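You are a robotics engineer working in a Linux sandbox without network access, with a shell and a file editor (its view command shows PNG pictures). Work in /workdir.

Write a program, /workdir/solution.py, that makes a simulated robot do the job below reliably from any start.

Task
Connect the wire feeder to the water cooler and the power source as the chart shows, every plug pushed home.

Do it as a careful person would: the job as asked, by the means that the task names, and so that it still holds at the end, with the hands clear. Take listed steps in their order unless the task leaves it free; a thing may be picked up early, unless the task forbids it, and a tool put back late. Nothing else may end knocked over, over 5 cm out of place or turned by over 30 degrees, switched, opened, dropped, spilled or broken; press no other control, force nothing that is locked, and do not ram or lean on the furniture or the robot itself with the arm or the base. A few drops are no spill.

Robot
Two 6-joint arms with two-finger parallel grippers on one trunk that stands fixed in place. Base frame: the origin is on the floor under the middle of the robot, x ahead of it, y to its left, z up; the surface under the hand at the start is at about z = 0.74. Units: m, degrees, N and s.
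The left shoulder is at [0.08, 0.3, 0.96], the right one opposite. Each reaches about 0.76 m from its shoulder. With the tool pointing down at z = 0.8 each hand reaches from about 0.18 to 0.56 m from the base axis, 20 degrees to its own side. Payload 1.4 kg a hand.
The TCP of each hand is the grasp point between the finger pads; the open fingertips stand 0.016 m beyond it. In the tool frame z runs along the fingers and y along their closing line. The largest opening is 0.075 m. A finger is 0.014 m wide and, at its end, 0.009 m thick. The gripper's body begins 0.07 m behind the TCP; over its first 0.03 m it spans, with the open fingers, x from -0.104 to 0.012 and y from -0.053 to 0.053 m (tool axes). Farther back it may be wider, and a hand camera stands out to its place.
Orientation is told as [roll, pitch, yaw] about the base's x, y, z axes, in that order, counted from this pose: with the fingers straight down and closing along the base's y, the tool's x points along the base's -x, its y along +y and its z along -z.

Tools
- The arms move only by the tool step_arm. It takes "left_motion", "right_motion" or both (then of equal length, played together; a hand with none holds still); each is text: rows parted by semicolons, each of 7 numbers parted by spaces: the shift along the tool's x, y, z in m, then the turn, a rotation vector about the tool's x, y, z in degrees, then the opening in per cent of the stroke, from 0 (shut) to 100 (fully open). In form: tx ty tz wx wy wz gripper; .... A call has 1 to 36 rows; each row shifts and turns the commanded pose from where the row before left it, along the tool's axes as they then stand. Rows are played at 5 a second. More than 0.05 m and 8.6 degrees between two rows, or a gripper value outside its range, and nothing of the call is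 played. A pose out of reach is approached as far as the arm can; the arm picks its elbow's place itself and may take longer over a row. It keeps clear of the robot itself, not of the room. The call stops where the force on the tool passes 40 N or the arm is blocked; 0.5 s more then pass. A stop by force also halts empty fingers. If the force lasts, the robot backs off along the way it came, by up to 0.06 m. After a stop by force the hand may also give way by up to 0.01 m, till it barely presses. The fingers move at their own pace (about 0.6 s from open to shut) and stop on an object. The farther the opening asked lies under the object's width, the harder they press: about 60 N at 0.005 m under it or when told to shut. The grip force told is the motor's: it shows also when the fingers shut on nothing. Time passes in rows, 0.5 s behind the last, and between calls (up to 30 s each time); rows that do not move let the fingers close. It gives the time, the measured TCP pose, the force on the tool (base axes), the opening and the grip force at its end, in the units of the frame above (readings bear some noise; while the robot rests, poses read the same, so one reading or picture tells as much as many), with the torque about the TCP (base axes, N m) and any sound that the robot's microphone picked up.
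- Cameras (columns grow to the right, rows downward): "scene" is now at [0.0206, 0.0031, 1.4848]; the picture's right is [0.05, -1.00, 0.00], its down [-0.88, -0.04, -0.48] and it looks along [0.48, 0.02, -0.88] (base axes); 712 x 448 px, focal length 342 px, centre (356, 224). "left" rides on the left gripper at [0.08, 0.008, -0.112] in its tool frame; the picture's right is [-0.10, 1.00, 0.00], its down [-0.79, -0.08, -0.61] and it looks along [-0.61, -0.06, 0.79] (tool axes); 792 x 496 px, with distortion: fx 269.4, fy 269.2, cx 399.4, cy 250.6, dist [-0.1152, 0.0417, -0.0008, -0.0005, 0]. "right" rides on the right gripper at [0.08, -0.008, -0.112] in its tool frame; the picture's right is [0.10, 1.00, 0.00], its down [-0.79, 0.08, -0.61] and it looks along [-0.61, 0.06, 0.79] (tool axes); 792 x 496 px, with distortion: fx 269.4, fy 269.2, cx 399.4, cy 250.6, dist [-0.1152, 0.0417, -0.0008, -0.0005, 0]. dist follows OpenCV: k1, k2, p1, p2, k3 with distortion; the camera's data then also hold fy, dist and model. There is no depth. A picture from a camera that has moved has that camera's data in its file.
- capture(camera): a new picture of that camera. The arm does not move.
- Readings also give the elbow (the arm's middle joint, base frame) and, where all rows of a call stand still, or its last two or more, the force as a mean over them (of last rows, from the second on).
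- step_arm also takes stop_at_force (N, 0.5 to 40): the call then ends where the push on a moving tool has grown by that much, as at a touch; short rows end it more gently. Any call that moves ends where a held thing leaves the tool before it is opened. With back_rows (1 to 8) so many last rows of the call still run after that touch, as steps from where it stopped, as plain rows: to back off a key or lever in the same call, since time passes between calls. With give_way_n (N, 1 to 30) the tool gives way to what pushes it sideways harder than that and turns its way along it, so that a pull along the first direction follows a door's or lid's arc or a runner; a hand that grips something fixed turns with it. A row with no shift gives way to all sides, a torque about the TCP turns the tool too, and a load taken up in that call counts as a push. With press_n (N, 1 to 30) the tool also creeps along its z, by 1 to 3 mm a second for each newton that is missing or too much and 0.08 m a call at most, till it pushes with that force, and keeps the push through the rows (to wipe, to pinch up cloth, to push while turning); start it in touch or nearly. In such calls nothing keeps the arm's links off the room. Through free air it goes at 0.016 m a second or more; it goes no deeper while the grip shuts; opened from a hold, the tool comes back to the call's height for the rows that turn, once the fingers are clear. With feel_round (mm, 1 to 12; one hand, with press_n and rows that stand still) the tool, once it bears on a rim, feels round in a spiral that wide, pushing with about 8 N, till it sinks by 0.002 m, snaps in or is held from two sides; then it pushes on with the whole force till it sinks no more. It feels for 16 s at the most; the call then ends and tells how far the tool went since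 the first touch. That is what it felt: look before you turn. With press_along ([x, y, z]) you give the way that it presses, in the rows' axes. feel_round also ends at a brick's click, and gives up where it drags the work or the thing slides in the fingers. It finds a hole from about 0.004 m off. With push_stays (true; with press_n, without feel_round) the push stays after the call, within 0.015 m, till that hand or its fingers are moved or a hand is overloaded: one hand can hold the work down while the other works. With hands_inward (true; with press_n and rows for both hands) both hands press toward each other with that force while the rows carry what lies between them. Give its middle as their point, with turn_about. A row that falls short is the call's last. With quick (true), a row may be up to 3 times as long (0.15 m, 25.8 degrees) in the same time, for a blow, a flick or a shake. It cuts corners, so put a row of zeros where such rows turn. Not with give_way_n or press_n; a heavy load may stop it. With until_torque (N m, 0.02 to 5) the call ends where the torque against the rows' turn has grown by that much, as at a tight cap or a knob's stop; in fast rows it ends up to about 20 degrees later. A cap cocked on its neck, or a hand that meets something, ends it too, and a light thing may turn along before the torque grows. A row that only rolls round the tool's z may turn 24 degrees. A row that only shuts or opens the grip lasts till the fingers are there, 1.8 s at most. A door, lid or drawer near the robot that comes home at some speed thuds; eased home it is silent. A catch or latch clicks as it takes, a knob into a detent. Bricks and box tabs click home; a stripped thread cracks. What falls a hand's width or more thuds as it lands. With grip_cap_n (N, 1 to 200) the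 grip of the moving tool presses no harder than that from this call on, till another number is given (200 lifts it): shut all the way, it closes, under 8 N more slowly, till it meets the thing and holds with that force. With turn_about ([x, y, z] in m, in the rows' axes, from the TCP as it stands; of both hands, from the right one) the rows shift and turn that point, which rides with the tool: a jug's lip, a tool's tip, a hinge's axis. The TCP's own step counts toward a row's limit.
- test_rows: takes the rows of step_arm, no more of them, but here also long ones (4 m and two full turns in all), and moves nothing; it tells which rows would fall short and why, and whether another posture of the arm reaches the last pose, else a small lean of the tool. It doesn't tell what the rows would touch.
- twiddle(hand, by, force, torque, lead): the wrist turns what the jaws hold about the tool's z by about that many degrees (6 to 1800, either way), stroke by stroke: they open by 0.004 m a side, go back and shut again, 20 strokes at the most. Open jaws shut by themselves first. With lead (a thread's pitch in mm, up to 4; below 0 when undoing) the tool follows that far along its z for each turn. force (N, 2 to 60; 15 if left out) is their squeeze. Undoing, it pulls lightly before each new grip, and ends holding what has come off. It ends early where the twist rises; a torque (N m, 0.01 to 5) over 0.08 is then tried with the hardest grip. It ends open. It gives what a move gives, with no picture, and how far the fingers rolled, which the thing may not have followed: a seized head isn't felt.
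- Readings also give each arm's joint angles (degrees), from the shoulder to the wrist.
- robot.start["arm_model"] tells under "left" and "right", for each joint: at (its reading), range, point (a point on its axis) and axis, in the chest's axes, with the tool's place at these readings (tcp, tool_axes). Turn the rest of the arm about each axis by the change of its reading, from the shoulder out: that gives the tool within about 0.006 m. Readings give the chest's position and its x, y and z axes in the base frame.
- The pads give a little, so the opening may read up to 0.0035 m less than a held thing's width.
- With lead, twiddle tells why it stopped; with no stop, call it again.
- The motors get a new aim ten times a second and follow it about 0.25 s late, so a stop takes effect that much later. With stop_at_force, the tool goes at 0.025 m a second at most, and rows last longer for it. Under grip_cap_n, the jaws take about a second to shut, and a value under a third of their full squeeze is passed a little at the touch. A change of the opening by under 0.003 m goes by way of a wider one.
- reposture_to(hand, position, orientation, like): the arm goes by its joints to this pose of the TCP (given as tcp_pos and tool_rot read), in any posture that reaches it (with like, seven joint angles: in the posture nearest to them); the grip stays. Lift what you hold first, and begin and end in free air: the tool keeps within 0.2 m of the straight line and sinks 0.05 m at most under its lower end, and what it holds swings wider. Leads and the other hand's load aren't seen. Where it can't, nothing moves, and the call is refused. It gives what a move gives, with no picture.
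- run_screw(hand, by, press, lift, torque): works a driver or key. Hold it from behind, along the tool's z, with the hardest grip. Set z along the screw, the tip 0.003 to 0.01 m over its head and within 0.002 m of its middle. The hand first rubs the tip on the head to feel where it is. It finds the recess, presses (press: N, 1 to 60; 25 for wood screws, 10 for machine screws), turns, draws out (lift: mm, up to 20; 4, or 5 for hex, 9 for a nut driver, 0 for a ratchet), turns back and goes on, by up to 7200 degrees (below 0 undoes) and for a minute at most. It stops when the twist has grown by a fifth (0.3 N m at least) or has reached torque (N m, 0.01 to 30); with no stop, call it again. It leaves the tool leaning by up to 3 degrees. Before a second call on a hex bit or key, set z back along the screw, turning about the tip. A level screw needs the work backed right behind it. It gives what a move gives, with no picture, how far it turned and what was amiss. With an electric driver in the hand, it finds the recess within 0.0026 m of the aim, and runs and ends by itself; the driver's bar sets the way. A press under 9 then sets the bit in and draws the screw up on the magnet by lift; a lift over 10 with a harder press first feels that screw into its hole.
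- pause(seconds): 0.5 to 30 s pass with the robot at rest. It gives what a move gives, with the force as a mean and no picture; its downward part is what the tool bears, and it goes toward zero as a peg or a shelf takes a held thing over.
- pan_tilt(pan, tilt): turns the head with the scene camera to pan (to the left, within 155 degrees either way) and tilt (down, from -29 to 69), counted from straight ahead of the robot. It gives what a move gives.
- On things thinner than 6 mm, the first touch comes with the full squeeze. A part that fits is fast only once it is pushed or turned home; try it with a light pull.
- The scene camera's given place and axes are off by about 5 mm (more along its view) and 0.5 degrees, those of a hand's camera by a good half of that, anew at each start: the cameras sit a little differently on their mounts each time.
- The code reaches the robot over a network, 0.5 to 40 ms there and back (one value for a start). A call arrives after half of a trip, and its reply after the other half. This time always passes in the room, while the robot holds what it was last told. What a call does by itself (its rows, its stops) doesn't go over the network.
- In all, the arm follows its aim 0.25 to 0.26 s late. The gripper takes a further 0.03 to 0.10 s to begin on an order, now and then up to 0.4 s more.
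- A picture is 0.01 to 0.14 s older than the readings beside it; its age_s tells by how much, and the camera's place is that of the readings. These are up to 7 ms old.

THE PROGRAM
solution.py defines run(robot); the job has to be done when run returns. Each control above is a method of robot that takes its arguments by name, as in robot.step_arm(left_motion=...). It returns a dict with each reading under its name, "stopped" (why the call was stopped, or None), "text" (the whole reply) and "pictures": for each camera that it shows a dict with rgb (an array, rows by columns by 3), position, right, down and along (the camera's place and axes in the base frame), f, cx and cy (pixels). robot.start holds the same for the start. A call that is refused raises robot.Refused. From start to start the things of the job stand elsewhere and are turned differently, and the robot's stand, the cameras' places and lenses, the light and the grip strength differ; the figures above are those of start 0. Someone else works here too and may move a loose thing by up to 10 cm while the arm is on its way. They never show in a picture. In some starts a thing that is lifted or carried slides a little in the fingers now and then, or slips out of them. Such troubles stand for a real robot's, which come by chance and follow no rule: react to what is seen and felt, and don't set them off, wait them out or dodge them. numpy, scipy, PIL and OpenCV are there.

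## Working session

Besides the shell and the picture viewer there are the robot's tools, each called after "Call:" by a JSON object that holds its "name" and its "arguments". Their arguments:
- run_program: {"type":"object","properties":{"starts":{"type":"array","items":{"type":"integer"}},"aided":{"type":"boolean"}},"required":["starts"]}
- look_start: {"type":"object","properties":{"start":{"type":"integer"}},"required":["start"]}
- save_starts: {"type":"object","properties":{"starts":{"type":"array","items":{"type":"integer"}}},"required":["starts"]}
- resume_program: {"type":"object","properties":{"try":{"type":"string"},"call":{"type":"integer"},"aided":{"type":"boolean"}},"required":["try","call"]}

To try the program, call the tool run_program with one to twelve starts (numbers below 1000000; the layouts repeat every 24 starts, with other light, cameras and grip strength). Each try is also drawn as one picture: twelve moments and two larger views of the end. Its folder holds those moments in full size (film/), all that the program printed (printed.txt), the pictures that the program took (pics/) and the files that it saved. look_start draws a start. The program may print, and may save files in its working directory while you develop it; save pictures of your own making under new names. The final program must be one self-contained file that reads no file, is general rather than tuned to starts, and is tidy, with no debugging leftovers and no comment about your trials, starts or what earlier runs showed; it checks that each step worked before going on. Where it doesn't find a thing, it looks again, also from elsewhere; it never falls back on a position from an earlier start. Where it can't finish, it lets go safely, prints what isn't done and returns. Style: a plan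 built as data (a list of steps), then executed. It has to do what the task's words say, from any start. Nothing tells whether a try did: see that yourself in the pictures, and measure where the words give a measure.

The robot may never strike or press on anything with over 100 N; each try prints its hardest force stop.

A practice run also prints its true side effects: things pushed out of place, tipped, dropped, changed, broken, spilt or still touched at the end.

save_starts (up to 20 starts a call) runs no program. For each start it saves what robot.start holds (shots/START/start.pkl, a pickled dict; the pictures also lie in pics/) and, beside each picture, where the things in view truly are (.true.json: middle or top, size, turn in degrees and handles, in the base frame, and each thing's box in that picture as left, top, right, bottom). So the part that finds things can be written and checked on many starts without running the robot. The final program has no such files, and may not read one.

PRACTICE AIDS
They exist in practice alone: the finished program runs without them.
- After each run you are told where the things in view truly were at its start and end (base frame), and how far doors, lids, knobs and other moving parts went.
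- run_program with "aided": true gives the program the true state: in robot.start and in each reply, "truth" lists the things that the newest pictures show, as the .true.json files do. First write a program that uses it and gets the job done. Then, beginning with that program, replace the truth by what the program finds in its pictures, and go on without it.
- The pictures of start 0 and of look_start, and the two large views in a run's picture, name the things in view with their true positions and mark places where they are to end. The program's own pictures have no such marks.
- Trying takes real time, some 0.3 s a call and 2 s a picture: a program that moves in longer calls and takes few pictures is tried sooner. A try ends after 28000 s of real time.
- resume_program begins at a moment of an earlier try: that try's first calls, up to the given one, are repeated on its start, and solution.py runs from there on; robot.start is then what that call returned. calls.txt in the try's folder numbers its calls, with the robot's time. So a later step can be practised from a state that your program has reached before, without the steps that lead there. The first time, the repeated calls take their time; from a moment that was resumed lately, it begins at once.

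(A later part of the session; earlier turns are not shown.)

```bash
cd /workdir; cat src/p7_job.py
```

```text
# ------------------------------------------------------------------------------ the job

STILL = level(0, 0, 0, 0)
MOVES, DRAWS, SEARCHES, STROKES = 30, 5, 2, 10
FAIR = -0.005  # the merit of a hold that will do
FLEX = 0.0003  # how far an arm bends, unknown to its readings, for each newton
PUSHES = ((7, 0.0006), (13, 0.0015), (20, 0.003), (26, 0.003), (31, 0.003), (35, 0.003))  # newtons, and the depth they must reach
PULLS = (4, 10, 16, 22)
INWARD = np.array([MM, 0, 0])
WIGGLE = 2 * DEG * np.array([(1, 0), (0, 1), (-1, 0), (0, -1), (0, 0)])


class Push:
    """Feels for a socket with a held plug, and pushes it home. Places are those of its tip in the socket's frame."""

    def __init__(self, job, side, mouth, plug):
        self.job, self.body, self.side, self.mouth, self.plug = job, job.body, side, mouth, plug
        self.frame = level(*mouth.at, mouth.heading)
        self.likeliest = MM * np.array([0, 0.5 + 0.7 * SIDES[side], 0.5])
        self.wind_up = np.zeros(3)
        self.lag = STILL

    @property
    def tip(self):
        return (self.frame.inverse() @ self.job.tool(self.side) @ self.plug).at

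    @property
    def clicked(self):
        return "snap" in self.body.heard

    def tool_at(self, place, tilt=(0, 0)):
        return self.mouth.moved(self.frame.axes @ place).nudged([0, 0, 0, 0, *tilt]) @ self.plug.inverse()

    def command(self, place, force=0, tilt=(0, 0)):
        """What keeps the soft wrist at a place while the tip bears on with a force."""
        q = backward(self.side, self.job.as_read(self.side, self.tool_at(place + self.wind_up, tilt)))
        tips = forward(self.side, q + 1e-5 * np.vstack([np.zeros(6), np.eye(6)])).points([self.plug.at])[:, 0]
        torque = (tips[1:] - tips[0]) / 1e-5 @ self.mouth.ahead * force
        return forward(self.side, q + torque / JOINT_STIFFNESS) @ self.lag

    def play(self, *commands):
        self.body.play({self.side: commands}, pace=0.2)

    def run_up(self, place):
        """Draws back and comes slowly up to a place, so that the joints' friction always acts the same way."""
        back = np.r_[place[0] - 0.005, self.tip[1:]]
        self.play(self.command(back), *(self.command(place - short * INWARD) for short in (8, 8, 6.5, 5, 3.5, 2, 1, 0)))
        self.wind_up += 0.7 * (place - self.tip)

    def find_rim(self):
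        """Touches the socket beside its hole. Returns how deep that is."""
        beside = self.likeliest + [0, -0.007 * SIDES[self.side], 0.002]
        self.job.settle(self.side, self.tool_at(beside - 16 * INWARD))
        self.lag = self.body.read[self.side].inverse() @ self.body.aim[self.side]
        self.run_up(beside - 8 * INWARD)
        for depth in range(-5, 10, 2):
            self.play(self.command(beside + (depth - 1) * INWARD), self.command(beside + depth * INWARD))
            if self.tip[0] < (depth - 2.3) * MM:
                break
        force = PUSHES[0][0]
        self.play(self.command(self.tip + INWARD, force / 2), self.command(self.tip + 2 * INWARD, force))
        return self.tip[0] - FLEX * force

    def drive(self, rim):
        """Pushes ever harder, as long as the plug seems to be in the hole, till it clicks. Returns how deep it has gone."""
        entry = self.tip
        depth = entry[0] - rim
        for force, least in PUSHES:
            last = -1
            while last + 0.001 < depth < 0.035 and not self.clicked:
                place = self.tip + 2 * INWARD + 0.25 * (entry - self.tip) * [0, 1, 1]
                rising = [self.command(place - INWARD, force - 3)] if last < 0 else []
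                self.play(*rising, *(self.command(place, force, tilt) for tilt in (WIGGLE if force > 30 else WIGGLE[-1:])))
                last, depth = depth, self.tip[0] - FLEX * force - rim
            if depth < least:
                break
        return depth

    def run(self):
        rim = self.find_rim()
        spots = MM * grid([0], np.arange(-8, 8.1, 0.5), np.arange(-8, 8.1, 0.5))
        chance = (1 + np.square((spots - self.likeliest) / 0.005).sum(1)) ** -2
        for _ in range(STROKES):
            aim = spots[np.argmax(chance)] + [rim, 0, 0.0007]
            self.run_up(aim - 3 * INWARD)
            self.play(*(self.command(aim + depth * INWARD) for depth in (-2, -1, 0, 1)))
            touch = self.tip
            depth = self.drive(rim)
            if self.clicked:
                return self.play(self.command(np.r_[rim + depth, touch[1:]]))
            if depth > PUSHES[-1][1]:
                for pull in PULLS:
                    if self.tip[0] > rim:
                        self.play(self.command(self.tip - 6 * INWARD, -pull))
                raise Setback("the plug did not click home")
            apart = np.square(spots - touch)[:, 1:].sum(1)
            chance *= 1 - 0.95 * np.exp(-apart / 0.002 ** 2)
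            chance *= 1 - 0.5 * np.exp(-np.square(spots + [0, 0, 0.0007] - aim)[:, 1:].sum(1) / 0.001 ** 2)
            if depth > PUSHES[0][1]:
                chance *= 0.2 + np.exp(-apart / 0.003 ** 2)
        raise Setback("the plug did not find the socket")


class Job:
    def __init__(self, robot):
        self.robot = robot
        self.body = Body(robot)
        mounts = {side: self.body.read[side].inverse() @ View(side, robot.start["pictures"][side]).read for side in SIDES}
        self.calibration = Calibration(self.body.read, mounts)
        self.drift = {side: STILL for side in SIDES}
        self.mounted = set()
        self.arms = []
        self.seated = []
        self.holds = {}
        self.tried = []
        self.drawing = False
        self.laid = None
        self.draws = self.misses = self.searches = 0
        self.way_out = {}

    # --- seeing

    def view(self, camera, picture=None):
        """A picture with its pose, its looks and the robot marked in it."""
        view = View(camera, picture or self.robot.capture(camera=camera)["pictures"][camera])
        if camera in SIDES and camera not in self.mounted and self.body.opening[camera] > STROKE - 0.002:
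            if self.calibration.fit_mount(view, STROKE):
                self.mounted.add(camera)
        view.pose = self.calibration.camera(view)
        view.mark_trunk()
        for side in SIDES:
            if side == camera:
                view.mark_hand(self.calibration.mount[side], self.body.opening[side])
            else:
                centres, radii = self.balls(side)
                view.mark_balls(centres, radii + 0.008)
        view.classify()
        return view

    def look(self, camera, picture=None, wide=False):
        """A picture that has also been used to correct the calibration."""
        view = self.view(camera, picture)
        if camera == "scene" and not self.holds:
            self.calibration.find_machines(view)
        view.anchored = self.calibration.update(view, view.robot, wide)
        if camera in SIDES and not view.anchored:
            view.anchored = self.calibration.update(view, view.robot, wide=True)
        if camera in SIDES:
            self.drift[camera] = view.pose @ self.calibration.camera(view).inverse()
        return view

    def bench(self, camera):
        return Bench(self.look(camera), self.calibration, self.seated)

    def lookout(self, side, wanted):
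        """The pose with room for an arm that comes nearest to the wanted (back, left, heading, lean) at the feeder."""
        places = grid(np.arange(0.1, 0.25, 0.03), np.arange(-0.48, 0.49, 0.04), wanted[2] + np.arange(-40, 41, 20) * DEG,
                      np.array([10, 28, 47]) * DEG)
        back, left, heading, lean = places.T
        spots = self.calibration.panel("feeder") @ level(-back, left, 0.11 - 0.06 * lean, heading)
        tools = Pose(spots.at, tool_axes(spots.heading, lean))
        gap = self.room(side).clearance_at(tools, STROKE)
        merit = np.minimum(gap, 0.035) - np.abs(places - wanted) @ [0.05, 0.02, 0.01, 0.01]
        best = np.argmax(np.where(gap > 0.02, merit, -1))
        return (tools[best], merit[best]) if gap[best] > 0.02 else (None, -1)

    def benches(self, ways):
        """The bench as the head sees it, then as a free hand sees it toward the left (1) or the right (-1)."""
        yield self.bench("scene")
        for way in ways:
            lookouts = {side: self.lookout(side, (0.17, -0.05 * way, 90 * DEG * way, 28 * DEG))
                        for side in self.arms if side not in self.holds}
            side = max(lookouts, key=lambda side: lookouts[side][1])
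            if lookouts[side][0] is not None:
                self.go({side: lookouts[side][0]})
                bench = self.bench(side)
                self.park(side)
                yield bench

    # --- moving

    def joints(self, side):
        return self.calibration.true_joints(side, self.body.read[side])

    def balls(self, side):
        return self.calibration.balls(side, self.joints(side), self.body.opening[side])

    def tool(self, side):
        return self.drift[side] @ self.calibration.true_tool(side, self.body.read[side])

    def as_read(self, side, tool):
        return self.calibration.read_tool(side, self.drift[side].inverse() @ tool)

    def room(self, side, alone=False):
        return Room(side, self.calibration, self.seated, None if alone else self.balls(other(side)))

    def room_beside(self, side, far_tool):
        """An arm's room when the other arm's tool is at a pose."""
        far = other(side)
        return Room(side, self.calibration, self.seated, self.calibration.balls(far, self.calibration.joints(far, far_tool), 0.03))

    def anchor(self, colour):
        """Where the cable leaves the lead's seated plug, if there is one."""
        return next((socket_outlet(self.calibration, *end) for end in self.seated if end[0] == colour), None)

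    def outlet(self, side):
        return self.holds[side].outlet(self.tool(side) @ self.holds[side].in_hand)

    def go(self, goals, pace=1.0):
        """Takes one arm or both by a clear way to tool poses."""
        goal = np.array([self.calibration.joints(side, tool) for side, tool in goals.items()])
        if overstretched(goal).any():
            raise Setback("a place is out of reach")
        movers = [Mover(self.room(side, alone=len(goals) == 2), max(self.body.opening[side], self.body.grip[side]),
                        self.holds[side].load if side in self.holds else np.zeros((0, 3))) for side in goals]
        ties = []
        for side in set(goals) & set(self.holds):
            ties = [self.anchor(self.holds[side].colour), *(self.outlet(far) for far in self.holds if far not in goals)]
        ties = [tie.points([(STIFF_END, 0, 0)])[0] for tie in ties if tie]
        cable = CABLE_LENGTH + sum(hold.cable - CABLE_LENGTH for hold in self.holds.values())
        route = Router(movers, ties, tether_length(cable)).route(np.array([self.joints(side) for side in goals]), goal)
        self.drift.update({side: STILL for side in goals})
        self.body.move({side: forward(side, self.calibration.read_joints(side, route[:, i])) for i, side in enumerate(goals)},
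                       pace=pace, rest=1)
        for side in goals:
            if np.linalg.norm(self.body.read[side].at - self.body.aim[side].at) > 0.03:
                raise Setback(f"the {side} arm fell short")

    def glide(self, side, *tools, pace=0.5, **options):
        self.body.move({side: [self.as_read(side, tool) for tool in tools]}, pace=pace, **options)

    def settle(self, side, tool, within=0.0007):
        """Glides to a pose, and makes up for what the soft joints leave short."""
        for _ in range(3):
            self.glide(side, tool, rest=1)
            if not within < np.linalg.norm(self.tool(side).at - tool.at) < 0.008:
                break

    def park(self, side):
        missing = PARKED - self.calibration.read_joints(side, self.joints(side))
        if np.abs(missing).max() > 6 * DEG:
            self.go({side: self.calibration.tool(side, self.joints(side) + missing)})

    # --- choosing what to take

    def takers(self, colour, machine):
        """The arms that can push a plug into this socket."""
        lead, socket = LEADS[colour], self.calibration.socket(machine, colour)
        return [side for side in self.arms
                if plugging_pose(self.room(side, alone=True), lead, socket, nominal_plug(lead))[1] > ENOUGH_ROOM]

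    def ends_to_hold(self, colour):
        """By machine, the arms that may hold the ends needed for the next socket: if they can, one arm has each free end.

        The first end is that by which the lead can be drawn out from under the last one that was connected.
        """
        takers = {machine: self.takers(colour, machine) for machine, _ in CHART[colour] if (colour, machine) not in self.seated}
        if len(takers) == 2 and all(own_side(colour, machine) in takers[machine] for machine in takers):
            order = list(MACHINES)[::-1 if any(machine == "cooler" for _, machine in self.seated) else 1]
            return {machine: [own_side(colour, machine)] for machine in order if machine in takers}
        return dict(list(takers.items())[:1])

    def free_end(self, bench, colour, machine, tie):
        """The sighting of the end that is to go into this machine, or None. The tie is where the other end is held, if it is."""
        lead = LEADS[colour]
        ends = bench.ends(lead)
        if tie:
            ends = [end for end in ends if 0.15 < np.linalg.norm((end.plug.at - tie.at)[:2]) < CABLE_LENGTH + lead.length + 0.01]
            ends = ends or sorted(bench.lost_ends(lead), key=lambda end: -np.linalg.norm(end.plug.at - tie.at))
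            return ends[0] if ends else None
        if len(ends) < 2:
            ends += [lost for lost in bench.lost_ends(lead) if all(np.linalg.norm(lost.plug.at - end.plug.at) > 0.2 for end in ends)]
        outward = SIDES[own_side(colour, machine)] * self.calibration.panel("feeder").axes[:, 1]
        if len(ends) == 1 and (ends[0].plug.at - ends[0].spine.at[-1]) @ outward < 0:
            return None
        return max(ends[:2], key=lambda end: end.plug.at @ outward, default=None)

    def place_for(self, hold, alone=False):
        rooms = {side: self.room(side, alone=True) for side in SIDES}
        takers = self.ends_to_hold(hold.colour).get(hold.machine) or [hold.side]
        return place_to_regrasp(hold, rooms, takers, self.anchor(hold.colour), None if alone else self.holds.get(other(hold.side)))

    def drawback(self, hold):
        """What a hold loses by the move that has to follow it."""
        if self.drawing and not self.holds and hold.side == own_side(hold.colour, hold.machine):
            return 0.15 * shortfall(self.room(hold.side, alone=True), hold)
        return 0 if hold.ready else max(0.02 - self.place_for(hold).merit, 0) / 2

    def best_hold(self, holds):
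        """The best of the holds, shunning those like one that has been tried, with all its losses in its merit; or None."""
        def merit(hold):
            alike = sum((side, ready) == (hold.side, hold.ready) and np.linalg.norm(at - hold.spine.at) < 0.025
                        for side, ready, at in self.tried)
            return hold.merit - 0.008 * alike ** 2 - (alike > 2)

        best, best_merit, kinds = None, -0.3, set()
        for hold in sorted(holds, key=merit, reverse=True):
            kind = hold.side, hold.ready, hold.flip, hold.lean
            if kind not in kinds and merit(hold) > best_merit:
                kinds.add(kind)
                loss = self.drawback(hold)
                if merit(hold) - loss > best_merit:
                    best, best_merit = hold, merit(hold) - loss
        return best and replace(best, merit=best_merit)

    def hold_in_view(self, bench, colour, machine, sides):
        """The best hold for one of these arms on the end for this machine; or None."""
        tie = self.anchor(colour) or next(map(self.outlet, self.holds), None)
        end, takers = self.free_end(bench, colour, machine, tie), self.ends_to_hold(colour).get(machine, [])
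        rooms = [self.room(side) for side in sides if end and side in self.arms and side not in self.holds]
        holds = [hold for room in rooms for hold in moving_holds(room, colour, machine, end, tie)]
        holds += [hold for room in rooms if room.side in takers and end.match > 0 for hold in ready_holds(room, colour, machine, end)]
        return self.best_hold(holds)

    def choose_hold(self, colour, machine):
        """The next hold on the way to having this machine's end of the lead ready; or None.

        Where there is no fair one and the whole lead lies loose, its other end or the other arm will do, at a loss.
        """
        wanted, far = self.ends_to_hold(colour), other_machine(colour, machine)
        options = [(machine, wanted[machine] if far in wanted else self.arms, 0)]
        if not self.holds and not self.anchor(colour):
            options.append((far, wanted.get(far, self.arms), 0.015))
            options += [(name, [other(*sides)], 0.04) for name, sides in wanted.items() if far in wanted]
        way, best, best_merit = SIDES[own_side(colour, machine)], None, -1
        for bench in self.benches([way] * (self.draws > 1) if self.holds else (way, -way)):
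            for name, sides, loss in options:
                hold = self.hold_in_view(bench, colour, name, sides) if best_merit < FAIR - loss else None
                if hold and hold.merit - loss > best_merit:
                    best, best_merit = hold, hold.merit - loss
            if best and (best.sighting.match > 0 or self.holds):
                break
        return best

    # --- handling leads

    def aim_again(self, hold):
        """The hold, corrected sideways by a look from close behind."""
        bench, lead = self.bench(hold.side), hold.lead
        if hold.behind > lead.length:
            spine, match = bench.cable_near(lead, hold.spine)
        else:
            plug, match = bench.plug_near(lead, hold.sighting.plug)
            spine = plug @ hold.sighting.plug.inverse() @ hold.spine
        if match > PLUG_MATCH:
            spine = spine.moved((spine.inverse() @ hold.spine).at[0] * spine.ahead)
            if room_to_grasp(self.room(hold.side), hold.tools_at(spine), hold.radius) > -0.001:
                return replace(hold, spine=spine)
        if bench.shows("wood", hold.spine.points(grid(np.linspace(-0.015, 0.015, 7), [0], [0]))).mean() > 0:
            raise Setback("it is not where it was seen")
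        return hold

    def touch_down(self, side, tool, above):
        """Lowers the tool to a pose, or till it bears on something. Returns how far it stays above the pose."""
        self.way_out[side] = above
        self.glide(side, tool.toward(above, 0.85), tool.toward(above, 0.55), rest=1)
        with suppress(Setback):
            self.glide(side, tool, pace=0.1, stop_at_force=15)
        return (self.tool(side).at - tool.at)[2]

    def pick_up(self, hold):
        side = hold.side
        self.tried.append((side, hold.ready, hold.spine.at))
        self.misses += 1
        self.body.grip[side] = open_for(hold.radius)
        self.go({side: hold.tools_at(hold.spine)[1]})
        hold = self.aim_again(hold)
        too_high = self.touch_down(side, *hold.tools_at(hold.spine))
        self.body.set_grip(side, 0)
        width = self.body.opening[side]
        if not -0.0045 < width - 2 * hold.radius < 0.002:
            raise Setback("the fingers did not close on it alone")
        plug = self.tool(side).inverse() @ hold.spine @ Pose(np.array([hold.behind, 0, 0]), spin(0, hold.roll))
        plug = Pose(plug.at * [1, 0, 1], spin(1, np.arctan2(plug.ahead[0], plug.ahead[2]) - np.pi / 2))
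        self.holds[side] = replace(hold, plug=plug, width=width, ready=hold.ready and too_high < 0.0075)
        self.misses = 0
        self.back_away()

    def put_down(self, hold):
        """Lays a held end in the best place for it; failing that, back where it was."""
        place = self.place_for(hold)
        if place.merit < -0.5:
            place = Place(hold.spine, hold.roll, 0)
        tool, above = hold.tools_at(place.spine, place.roll)
        self.go({hold.side: above, **place.trailing})
        self.touch_down(hold.side, tool.toward(above, 0.04), above)
        self.laid = self.holds.pop(hold.side).machine

    def draw_out(self, hold):
        """Pulls a lead by its held end to the station, which brings its other end to the middle of the bench.

        After the first time it is hoisted on the way. That frees it of what lies on it, and brings back an end from over the edge.
        """
        room = self.room(hold.side)
        tool = drawing_pose(room, hold)
        if not tool:
            raise Setback("there is no room to draw it out")
        spot = landing_spot(room, hold, tool)
        hoists = [hoisting_pose(room, hold, spot.moved(ahead * spot.ahead)) for ahead in (0.2, 0) if self.draws]
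        self.draws, self.misses = self.draws + 1, 0
        for pose in filter(None, (*hoists, tool)):
            self.go({hold.side: pose}, pace=0.5)

    def plug_in(self, hold):
        """Takes a held plug to its socket, with the other end following if that is held too, and pushes it home."""
        side, partner = hold.side, self.holds.get(other(hold.side))

        def mouth_now():
            return plugging_pose(self.room(side, alone=True), hold.lead, self.calibration.socket(hold.machine, hold.colour), hold.plug)[0]

        mouth = mouth_now()
        goals = {side: mouth.moved(0.008 * UP - 0.028 * mouth.ahead) @ hold.plug.inverse()}
        hold.ready = False
        if partner:
            goals[partner.side] = following_pose(self.room_beside(partner.side, goals[side]), partner,
                                                 socket_outlet(self.calibration, hold.colour, hold.machine), CABLE_LENGTH)
            if not goals[partner.side]:
                raise Setback("there is no room for the hand with the other end")
        self.go(goals)
        if abs(self.body.opening[side] - hold.width) > 0.002:
            raise Setback("the plug has slid in the fingers")
        self.look(side)
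        mouth = mouth_now()
        self.way_out[side] = mouth.moved(-0.03 * mouth.ahead) @ hold.plug.inverse()
        Push(self, side, mouth, hold.plug).run()
        self.seated.append((hold.colour, hold.machine))
        del self.holds[side]
        self.way_out[side] = self.tool(side).moved(0.035 * mouth.axes[:, 2] - 0.02 * mouth.ahead)

    def back_away(self):
        while self.way_out:
            self.glide(*self.way_out.popitem())

    def check_holds(self):
        """Notes what has slid in the fingers or out of them."""
        for side, hold in list(self.holds.items()):
            width = self.body.opening[side]
            if width < 0.004:
                print(f"The {hold.colour} lead has slipped out of the {side} hand.")
                del self.holds[side]
            elif abs(width - hold.width) > 0.002:
                hold.ready = False

    def free_hands(self):
        """Opens, backs away and parks each hand that has nothing to hold, in spite of setbacks."""
        for _ in range(3):
            try:
                self.check_holds()
                free = [side for side in SIDES if side not in self.holds]
                for side in free:
                    if self.body.grip[side] == 0:
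                        self.body.set_grip(side, min(STROKE, self.body.opening[side] + 0.015))
                self.back_away()
                for side in free:
                    self.park(side)
                return
            except Setback as setback:
                print(f"Freeing the hands: {setback}")

    def attempt(self, action, *details):
        try:
            action(*details)
        except (Setback, ValueError) as setback:
            print(f"Setback: {setback}")
        self.free_hands()

    def take_end(self, colour, machine):
        """Picks up the end for this machine. If the other one is held and this one cannot be had freely, the lead is drawn out again."""
        hold = self.choose_hold(colour, machine)
        hindered = not hold or self.misses > 1 or self.draws == 1 and hold.sighting.bench.covers(hold.lead, hold.sighting, hold.behind)
        if hindered and self.holds and self.draws < DRAWS:
            self.draw_out(*self.holds.values())
        elif hold:
            self.pick_up(hold)
        else:
            self.lay_all_down()
            self.draws, self.searches = 0, self.searches + 1
            raise Setback(f"the {colour} lead is not in view and in reach")

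    def regrasp(self, unready):
        """Lays down an end that is not held ready: first that on the side where the hanging leads reach farthest, because
        a hand that holds its plug ready cannot follow so far. If the other hand hinders, it lets go too."""
        loops = self.room("left").loops[:, 1]
        first = max(SIDES, key=lambda side: (SIDES[side] * loops).max() - 0.01 * SIDES[side])
        hold = min(unready, key=lambda hold: hold.side != first)
        partner, allowance = self.holds.get(other(hold.side)), 0.025 if hold.side == first else 0.5
        if partner and self.place_for(hold).merit < self.place_for(hold, alone=True).merit - allowance:
            self.put_down(partner)
            self.free_hands()
        if hold.side in self.holds:
            self.put_down(hold)

    def next_move(self, colour):
        """Does the next thing toward seating a plug: both ends are taken ready first, so that neither falls off the bench."""
        wanted = self.ends_to_hold(colour)
        missing = [machine for machine in wanted if all(hold.machine != machine for hold in self.holds.values())]
        unready = [hold for hold in self.holds.values() if not hold.ready]
        strays = [hold for hold in self.holds.values() if hold.side not in wanted.get(hold.machine, [])]
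        self.drawing = len(wanted) == 2 and not self.draws
        if strays:
            self.put_down(strays[0])
        elif self.holds and self.drawing:
            self.draw_out(*self.holds.values())
        elif missing:
            self.take_end(colour, self.laid if self.laid in missing and not self.drawing else missing[0])
        elif unready:
            self.regrasp(unready)
        elif self.holds:
            self.plug_in(min(self.holds.values(), key=lambda hold: hold.machine != "feeder"))

    def lay_all_down(self):
        for side in 2 * list(self.holds):
            if side in self.holds:
                self.attempt(self.put_down, self.holds[side])
        self.holds.clear()
        self.free_hands()

    def look_close(self, side):
        tool, _ = self.lookout(side, (0.1, 0.12 * SIDES[side], 0, 47 * DEG))
        if tool:
            self.go({side: tool})
            if self.look(side, wide=True).anchored and side not in self.arms:
                self.arms.append(side)

    # --- the steps

    def get_bearings(self):
        """Finds the machines, and the errors of the cameras and of the arms."""
        pictures = self.robot.start["pictures"]
        self.look("scene", pictures["scene"])
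        self.arms = [side for side in SIDES if self.look(side, pictures[side], wide=True).anchored]
        self.free_hands()
        self.look("scene")
        for side in SIDES:
            self.attempt(self.look_close, side)

    def lay_out(self, colour):
        """Draws a lead to the left, out from under those on the right, so that it can later be drawn off over them."""
        self.tried, self.drawing = [], False
        for _ in range(0 if self.anchor(colour) else 3):
            if not self.holds:
                self.attempt(self.take_end, colour, "cooler")
        self.lay_all_down()

    def connect(self, colour):
        """Brings this lead's plugs into their sockets, unless they sit there."""
        self.tried, self.laid, self.draws, self.searches = [], None, 0, 0
        for _ in range(MOVES):
            if self.searches < SEARCHES and any((colour, machine) not in self.seated for machine, _ in CHART[colour]):
                self.attempt(self.next_move, colour)
        self.lay_all_down()

    def report(self):
        for colour, ends in CHART.items():
            for machine, label in ends:
                if (colour, machine) not in self.seated:
                    print(f"Not done: the {colour} lead is not in {label} of the {machine}.")


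def make_plan():
    """The leads go in from right to left, and lower sockets before the ones over them. A second round makes good what is missing."""
    right, left = [("connect", colour) for colour in ("black", "green", "grey")], [("connect", "blue"), ("connect", "red")]
    return [("get_bearings",), *right, ("lay_out", "red"), *left, *right, *left, ("report",)]


def run(robot):
    job = Job(robot)
    for action, *details in make_plan():
        getattr(job, action)(*details)
```

```bash
cd /workdir; cat src/p6_holds.py
```

```text
# ------------------------------------------------------------------------------ choosing holds

ENOUGH_ROOM = 0.002
PLENTY_OF_ROOM = 0.014
RESTING_BEND = 0.085
HANGING_REACH, HANGING_DROP = 0.27, 0.38  # where the other end hangs when a lead is held level by one plug
ABOUT_TURN = level(0, 0, 0, np.pi)


def grasp(spine, radius, lean, roll):
    """The tool that holds a lying lead there, with a fingertip on the bench, and the tool lifted from there."""
    axes = tool_axes(spine.heading, lean, roll)
    upward = (spin(2, spine.heading) @ spin(0, roll))[..., 2]
    height = 0.003 * np.abs(axes[..., 2, 0]) + (radius + 0.003) * np.abs(axes[..., 2, 1]) - 0.017 * axes[..., 2, 2]
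    tool = Pose(spine.at + ((TABLE + height - spine.at[..., 2]) / upward[..., 2])[..., None] * upward, axes)
    return tool, tool.moved(0.065 * upward - 0.012 * spine.ahead)


def open_for(radius):
    return 2 * radius + 0.013


@dataclass
class Hold:
    """A way to hold one end of a lead: by its plug, ready for a socket, or just so as to move it.

    The spine is the pose on the lying lead between the fingers, so far behind the plug's tip, with x toward it. The hand
    faces the same way unless it is flipped. The cable is what there is of it between the hold and the lead's other plug.
    """
    side: str
    colour: str
    machine: str
    sighting: Sighting
    spine: Pose
    behind: float
    radius: float
    flip: float
    lean: float
    roll: float
    cable: float
    merit: float
    ready: bool = False
    plug: Pose = None
    width: float = 0.0

    @property
    def lead(self):
        return LEADS[self.colour]

    def tools_at(self, spine, roll=None):
        return grasp(spine @ level(0, 0, 0, self.flip), self.radius, self.lean, self.roll if roll is None else roll)

    @property
    def in_hand(self):
        """The spine in the tool's frame."""
        spine = level(0, 0, TABLE + self.radius, 0)
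        return self.tools_at(spine, 0.0)[0].inverse() @ spine

    def outlet(self, spine):
        """Where the cable sets out toward the lead's other end."""
        return spine @ level(min(self.behind - self.lead.length, 0), 0, 0, np.pi)

    @property
    def load(self):
        tip = self.in_hand.points([(min(self.behind, 0.12), 0, 0)])
        return np.vstack([self.outlet(self.in_hand).points([(STIFF_END, 0, 0)]), tip])


@dataclass
class Place:
    """Where an end is laid down, and where the other hand goes meanwhile if it has the other end."""
    spine: Pose
    roll: float
    merit: float
    trailing: dict = field(default_factory=dict)


def other_machine(colour, machine):
    return next(name for name, _ in CHART[colour] if name != machine)


def own_side(colour, machine):
    """Which of a lead's two sockets, the left or the right, is the one in this machine."""
    order = list(MACHINES)
    return "left" if order.index(machine) < order.index(other_machine(colour, machine)) else "right"


def tether_length(cable):
    return cable - 2 * STIFF_END - 0.02


def resting_curve(calibration, colour, machine, length):
    """The pose, so far along the cable, of a lead that sits in this machine and bends round toward its other one."""
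    way = SIDES[own_side(colour, machine)]
    angle = min(length / RESTING_BEND, np.pi / 2)
    aside = length + RESTING_BEND * (1 - np.cos(angle) - angle)
    return socket_outlet(calibration, colour, machine) @ level(RESTING_BEND * np.sin(angle), way * aside, 0, way * angle)


def station(calibration, side):
    """Where a plug's tip is best laid for the arm on that side: out at the end of the row of machines, pointing away."""
    if side == "left":
        return calibration.front @ level(-0.19, bench_end(calibration) - 0.03, 0, np.pi / 2)
    return calibration.front @ level(-0.18, -0.5, 0, -np.pi / 2)


def bench_end(calibration):
    return (calibration.front.inverse() @ calibration.panel("cooler")).at[1] + WALL


def off_the_bench(calibration, points):
    """How far points lie outside the free strip between the machines and the bench's edge."""
    return Box(calibration.front, (-0.22, -0.62, -1), (-0.07, bench_end(calibration) - 0.02, 1)).distance(points).clip(0)


def nominal_plug(lead):
    """Where a plug lies in the tool's frame when it is held ready."""
    tool, _ = grasp(level(0, 0, TABLE + lead.radius, 0), lead.radius, lead.lean, 0.0)
    return tool.inverse() @ level(lead.hold_at, 0, TABLE + lead.radius, 0)


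def room_to_grasp(room, tools, radius):
    opening = open_for(np.max(radius))
    return np.minimum(np.minimum(*(room.clearance_at(tool, opening) for tool in tools)), PLENTY_OF_ROOM)


def crowding(room, bench, lead, spine, radius, tool):
    """How much other leads are in the way of a hand that comes down on this one, counted as a loss of room."""
    beside = grid((-0.006, 0.002, 0.01), (-0.012, -0.006, 0.006, 0.012))
    beside = beside + np.asarray(radius)[..., None, None] * np.sign(beside) * [0, 1]
    camera = tool @ level(*GRIPPER_BALLS[-1, :3], 0)
    under_camera = bench.clutter(lead, Pose(camera.at, spine.axes), grid((-0.012, 0, 0.012), (-0.016, -0.008, 0, 0.008, 0.016)))
    return (0.018 * bench.clutter(lead, spine, beside) + 0.005 * under_camera * (camera.at[..., 2] < TABLE + 0.045)
            + 0.5 * (0.005 - room.gap_to_loops(tool, hand_balls(0.03))).clip(0, 0.05))


def plug_crowding(bench, lead, plug):
    """The same for other leads that a plug rests on or against."""
    return 0.012 * bench.clutter(lead, plug, grid(-lead.length * np.linspace(0, 1.2, 7), np.linspace(-1, 1, 5) * (lead.radius + 0.003)))


def plugging_pose(room, lead, socket, held):
    """The socket, rolled about its axis so that the hand has most room, and how much that is."""
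    rolls = np.arange(-50, 51, 5) * DEG
    mouths = socket @ Pose(np.zeros(3), spin(0, rolls))
    gap = np.min([room.clearance_at(mouths.moved(depth * socket.ahead) @ held.inverse(), opening)
                  for depth, opening in ((lead.pin, open_for(lead.radius)), (-0.04, 2 * lead.radius))], 0)
    gap[overstretched(room.calibration.joints(room.side, mouths.moved(0.04 * socket.ahead) @ held.inverse()))] = -1
    best = np.argmax(np.minimum(gap, 0.008) - 0.005 * np.abs(rolls))
    return mouths[best], gap[best]


def ready_holds(room, colour, machine, sighting):
    """The holds from which a plug can be pushed into a socket."""
    lead = LEADS[colour]
    rolls = np.arange(-30, 31, 7.5) * DEG
    spine = sighting.plug @ level(-lead.hold_at, 0, 0, 0)
    tools = grasp(spine, lead.radius, lead.lean, rolls)
    gap = room_to_grasp(room, tools, lead.radius)
    merit = (gap - 0.012 * np.abs(rolls) - plug_crowding(sighting.bench, lead, sighting.plug)
             - crowding(room, sighting.bench, lead, spine, lead.radius, tools[0]))
    return [Hold(room.side, colour, machine, sighting, spine, lead.hold_at, lead.radius, 0.0, lead.lean, rolls[i],
                 CABLE_LENGTH, merit[i], ready=True) for i in np.flatnonzero(gap > ENOUGH_ROOM)]


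def moving_holds(room, colour, machine, sighting, tie):
    """The holds for laying a lead's end elsewhere. The tie is where its other end is held, if it is."""
    lead = LEADS[colour]
    body_end = max(part[1] for part in lead.parts if part[2] * MM > 0.9 * lead.radius) * MM
    on_body = sighting.behind < body_end - 0.004
    usable = np.flatnonzero(sighting.shown & (on_body | (sighting.behind > lead.length + 0.015)))
    usable = np.r_[usable[:10], usable[10:24:2]]
    index, flip, lean, roll = grid(usable, (0, np.pi), np.arange(-20, 41, 20) * DEG, np.arange(-30, 31, 15) * DEG).T
    index = index.astype(int)
    spine, behind = sighting.spine[index], sighting.behind[index]
    radius = np.where(on_body, lead.radius, lead.cable_radius)[index]
    cable = CABLE_LENGTH - (behind - lead.length).clip(0)
    if tie is not None and sighting.match == 0:
        cable = np.minimum(cable, np.linalg.norm(spine.at - tie.at, axis=1) + 0.02)
    tools = grasp(spine @ level(0, 0, 0, flip), radius, lean, roll)
    gap = room_to_grasp(room, tools, radius)
    merit = (gap - 0.014 * np.abs(roll) - 0.002 * np.abs(lean) - 0.05 * behind - 0.1 * (behind - 0.14).clip(0) - 0.01
             - crowding(room, sighting.bench, lead, spine, radius, tools[0]))
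    pinches = on_body[index] | (np.abs(roll) < 20 * DEG)
    return [Hold(room.side, colour, machine, sighting, spine[i], behind[i], radius[i], flip[i], lean[i], roll[i],
                 cable[i], merit[i]) for i in np.flatnonzero(pinches & (gap > ENOUGH_ROOM))]


def room_to_hover(room, hold, tools):
    """What there is of room for a hand that holds an end over the bench, as a merit."""
    tips = tools.points(hold.load)[:, 1]
    gap = np.min([room.clearance_at(tools, 2 * hold.radius)] + [box.distance(tips) - 0.01 for box in room.firm], 0)
    balls = np.vstack([hand_balls(2 * hold.radius), np.column_stack([hold.load, [0.01, 0.01]])])
    soft_gap = room.gap_to_loops(tools, balls)
    return np.where(gap > 0.008, np.minimum(gap, 0.02), -1) + np.minimum(soft_gap, 0.01) + 2 * np.minimum(soft_gap, 0)


def room_to_lay(room, hold, spines, roll):
    """What there is of room on the bench for the hand and the end that it lays down, as a merit."""
    tools = hold.tools_at(spines, roll)
    gap = room_to_grasp(room, tools, hold.radius)
    tips = spines @ level(min(hold.behind, 0.2), 0, 0, 0)
    return (np.where(gap > ENOUGH_ROOM, gap / 2, -1) - crowding(room, hold.sighting.bench, hold.lead, spines, hold.radius, tools[0]) / 2
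            - (0.02 - np.min([box.distance(tips.at) for box in room.firm], 0)).clip(0) - plug_crowding(hold.sighting.bench, hold.lead, tips))


def dipped(spines, dip):
    return spines @ Pose(np.zeros(3), spin(1, dip))


def trailing_pose(hold, partner, spines, height, bend):
    """The partner's tool when the cable runs to it from an end that is laid down, with a gentle bend toward the machines.

    A sharply bent cable would spring straight when that end is let go, and might throw it off the bench.
    """
    bend = bend * SIDES[own_side(hold.colour, hold.machine)]
    span = tether_length(hold.cable + partner.cable - CABLE_LENGTH) * (1 - bend ** 2 / 20) - 0.008
    run = level(STIFF_END, 0, height, bend / 3) @ level(np.sqrt((span ** 2 - height ** 2).clip(0)), 0, 0, bend * 2 / 3)
    return hold.outlet(spines) @ run @ level(STIFF_END, 0, 0, np.pi) @ partner.outlet(partner.in_hand).inverse()


def place_to_regrasp(hold, rooms, takers, anchor, partner):
    """Where to lay a held end so that one of the takers can then hold its plug ready.

    That is near its station or, if the lead's other plug sits in its socket (the anchor), near its resting curve.
    """
    lead, room, bench = hold.lead, rooms[hold.side], hold.sighting.bench
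    calibration = room.calibration
    wanted = station(calibration, own_side(hold.colour, hold.machine)) @ level(-hold.behind, 0, 0, 0)
    if anchor:
        wanted = resting_curve(calibration, hold.colour, other_machine(hold.colour, hold.machine), hold.cable - 0.02)
    dx, dy, swing = grid(np.arange(-0.3, 0.081, 0.02), np.arange(-0.16, 0.161, 0.02), np.arange(-6, 7) * (5 if partner else 10) * DEG).T
    spines = wanted @ level(dx, dy, TABLE + hold.radius - wanted.at[2], swing)
    plugs = spines @ level(min(hold.behind, 0.2), 0, 0, 0)
    grips = plugs @ level(-lead.hold_at, 0, 0, 0)
    roll, ease = room.least_turn((0, -20, 20), lambda roll: hold.tools_at(spines, roll)[0])
    merit = (-(0.015 if partner else 0.06) * np.abs(dx) - 0.04 * np.abs(dy) - 0.012 * np.abs(swing) + ease
             - 0.4 * (off_the_bench(calibration, plugs.at) + off_the_bench(calibration, spines.at))
             - 0.3 * (0.03 - np.linalg.norm(spines.at - hold.spine.at, axis=1)).clip(0)
             - 0.3 * (0.04 - room.across_to_loops(grips, np.arange(-0.14, 0, 0.04))).clip(0)
             - 0.6 * (0.035 - room.across_to_loops(grips, np.arange(-0.02, 0.061, 0.02))).clip(0))
    if anchor:
        ties = [outlet.points([(STIFF_END, 0, 0)])[..., 0, :] for outlet in (hold.outlet(spines), anchor)]
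        merit -= np.linalg.norm(ties[0] - ties[1], axis=-1) > tether_length(hold.cable)
    if partner:
        height = RANDOM.choice([0.065, 0.065, 0.1, 0.14, 0.17], len(merit))
        bend, ease = rooms[partner.side].least_turn((0, 20, 35, 50), lambda bend: trailing_pose(hold, partner, spines, height, bend))
        merit += ease - 0.05 * (height - 0.065)
    keep = np.argsort(0.012 * RANDOM.uniform(size=len(merit)) - merit)[:600]
    spines, plugs, grips, roll = spines[keep], plugs[keep], grips[keep], roll[keep]
    tools = grasp(grips, lead.radius, lead.lean, 0.0)
    merit = (merit[keep] + room_to_lay(room, hold, spines, roll) - crowding(room, bench, lead, grips, lead.radius, tools[0])
             + np.max([room_to_grasp(rooms[side], tools, lead.radius).clip(-0.03) for side in takers], 0)
             - 0.02 * bench.clutter(lead, plugs, grid(np.arange(-0.16, 0.01, 0.02), np.arange(-0.03, 0.031, 0.006))))
    trailing = {partner.side: trailing_pose(hold, partner, spines, height[keep], bend[keep])} if partner else {}
    for side, tools in trailing.items():
        merit += room_to_hover(rooms[side], partner, tools) - 0.03
    best = np.argmax(merit)
    return Place(spines[best], roll[best], merit[best], {side: tools[best] for side, tools in trailing.items()})


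def shortfall(room, hold):
    """By how much a hand with this hold falls short of carrying its end along the bench, from the middle to the station."""
    way, front = SIDES[hold.side], room.calibration.front
    back, aside, heading, dip = grid((0.14, 0.2), np.arange(-0.1, 0.58, 0.02), np.array([75, 90, 105]) * DEG, np.array([-20, 0, 20]) * DEG).T
    tools = dipped(front @ level(-back, way * aside, 0.02, way * heading), dip) @ hold.in_hand.inverse()
    tips = aside[room.clearance_at(tools, 2 * hold.radius) > 0.008] + hold.behind
    farthest = way * (front.inverse() @ station(room.calibration, hold.side)).at[1]
    return max(tips.min(initial=0.5) - 0.06, 0) + max(farthest - tips.max(initial=0), 0)


def hovering_pose(room, hold, merit_of, dips=(0,)):
    """The tool pose over the bench, clear of everything, whose spine has the highest merit; or None."""
    calibration = room.calibration
    back, left, height, heading, dip = grid(np.arange(0.1, 0.29, 0.02), np.arange(-0.66, 0.61, 0.02), (0.07, 0.1, 0.13, 0.16),
                                            np.arange(-120, 121, 10) * DEG, dips).T
    spines = dipped(calibration.front @ level(-back, left, TABLE + height - SOCKET_ROW, heading), dip)
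    merit = merit_of(spines) - 0.1 * height - 0.005 * np.abs(dip) - 0.2 * off_the_bench(calibration, spines.at)
    keep = np.argsort(-merit)[:12000]
    keep = keep[room.reaches(spines[keep] @ hold.in_hand.inverse())][:1000]
    tools = spines[keep] @ hold.in_hand.inverse()
    merit = merit[keep] + room_to_hover(room, hold, tools)
    return tools[np.argmax(merit)] if merit.max(initial=-1) > -0.5 else None


def following_pose(room, hold, outlet, cable):
    """Where a hand can hold its end at ease while so much cable runs to it from an outlet; or None."""
    def merit_of(spines):
        own = hold.outlet(spines)
        chord = own.at - outlet.at
        leaving, arriving = ((heading - np.arctan2(chord[:, 1], chord[:, 0]) + np.pi) % (2 * np.pi) - np.pi
                             for heading in (outlet.heading, spines.heading))
        at_ease = 0.95 * cable * (1 - (2 * leaving ** 2 - leaving * arriving + 2 * arriving ** 2) / 30)
        stretch = np.linalg.norm(chord + STIFF_END * (own.ahead - outlet.ahead), axis=1) - tether_length(cable)
        return (-0.3 * np.abs(np.linalg.norm(chord, axis=1) - at_ease) - (stretch > -0.005)
                - 0.012 * (leaving ** 2 + leaving * arriving + arriving ** 2))

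    return hovering_pose(room, hold, merit_of)


def drawing_pose(room, hold):
    """Where a hand holds its end so that the lead is drawn out straight toward its station; or None."""
    wanted = station(room.calibration, hold.side) @ level(-hold.behind, 0, 0, 0)

    def merit_of(spines):
        local = wanted.inverse() @ spines
        return -0.2 * np.abs(local.at[:, 0] - 0.02) - 0.05 * np.abs(local.at[:, 1]) - 0.02 * np.abs(local.heading)

    return hovering_pose(room, hold, merit_of, (0, -20 * DEG))


def landing_spot(room, hold, tool):
    """Where a lead's other end is to come down before the hand goes on to this pose: a clear spot, with x toward the hand."""
    front, bench = room.calibration.front, hold.sighting.bench
    outlet = front.inverse() @ hold.outlet(tool @ hold.in_hand)
    lanes = np.arange(-0.19, -0.085, 0.01)
    length = hold.cable + hold.lead.length - 0.03
    slant = np.arcsin((outlet.at[0] - lanes) / length)
    spots = front @ level(*outlet.at[:2], TABLE - SOCKET_ROW, SIDES[hold.side] * (np.pi / 2 - slant)) @ level(-length, 0, 0, 0)
    clutter = bench.clutter(hold.lead, spots, grid(np.arange(0.03, 0.2, 0.015), np.arange(-0.025, 0.026, 0.005)))
    return spots[np.argmin(clutter + 4 * np.abs(lanes + 0.15) + RANDOM.uniform(0, 0.3, len(lanes)))]


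def hoisting_pose(room, hold, spot):
    """Where a hand holds its end so high that the lead's other end hangs free over a spot; or None."""
    swing, dip, roll, ahead = grid(np.arange(-10, 11, 10) * DEG, np.arange(0, 31, 15) * DEG, np.arange(-90, 91, 15) * DEG, (0, -0.05, 0.05)).T
    share = (hold.cable + hold.lead.length) / (CABLE_LENGTH + hold.lead.length)
    reach, drop = share * HANGING_REACH * (1 - 0.7 * dip), share * (HANGING_DROP + 0.17 * np.sin(dip))
    outlets = spot @ level(ahead, 0, 0, swing) @ level(reach, 0, drop + 0.08, 0) @ Pose(np.zeros(3), spin(1, -dip) @ spin(0, roll))
    tools = outlets @ ABOUT_TURN @ hold.outlet(hold.in_hand).inverse()
    merit = room_to_hover(room, hold, tools) - 0.02 * np.abs(swing) - 0.004 * np.abs(roll) - 0.002 * dip - 0.1 * np.abs(ahead)
    return tools[np.argmax(merit)] if merit.max() > -0.5 else None
```

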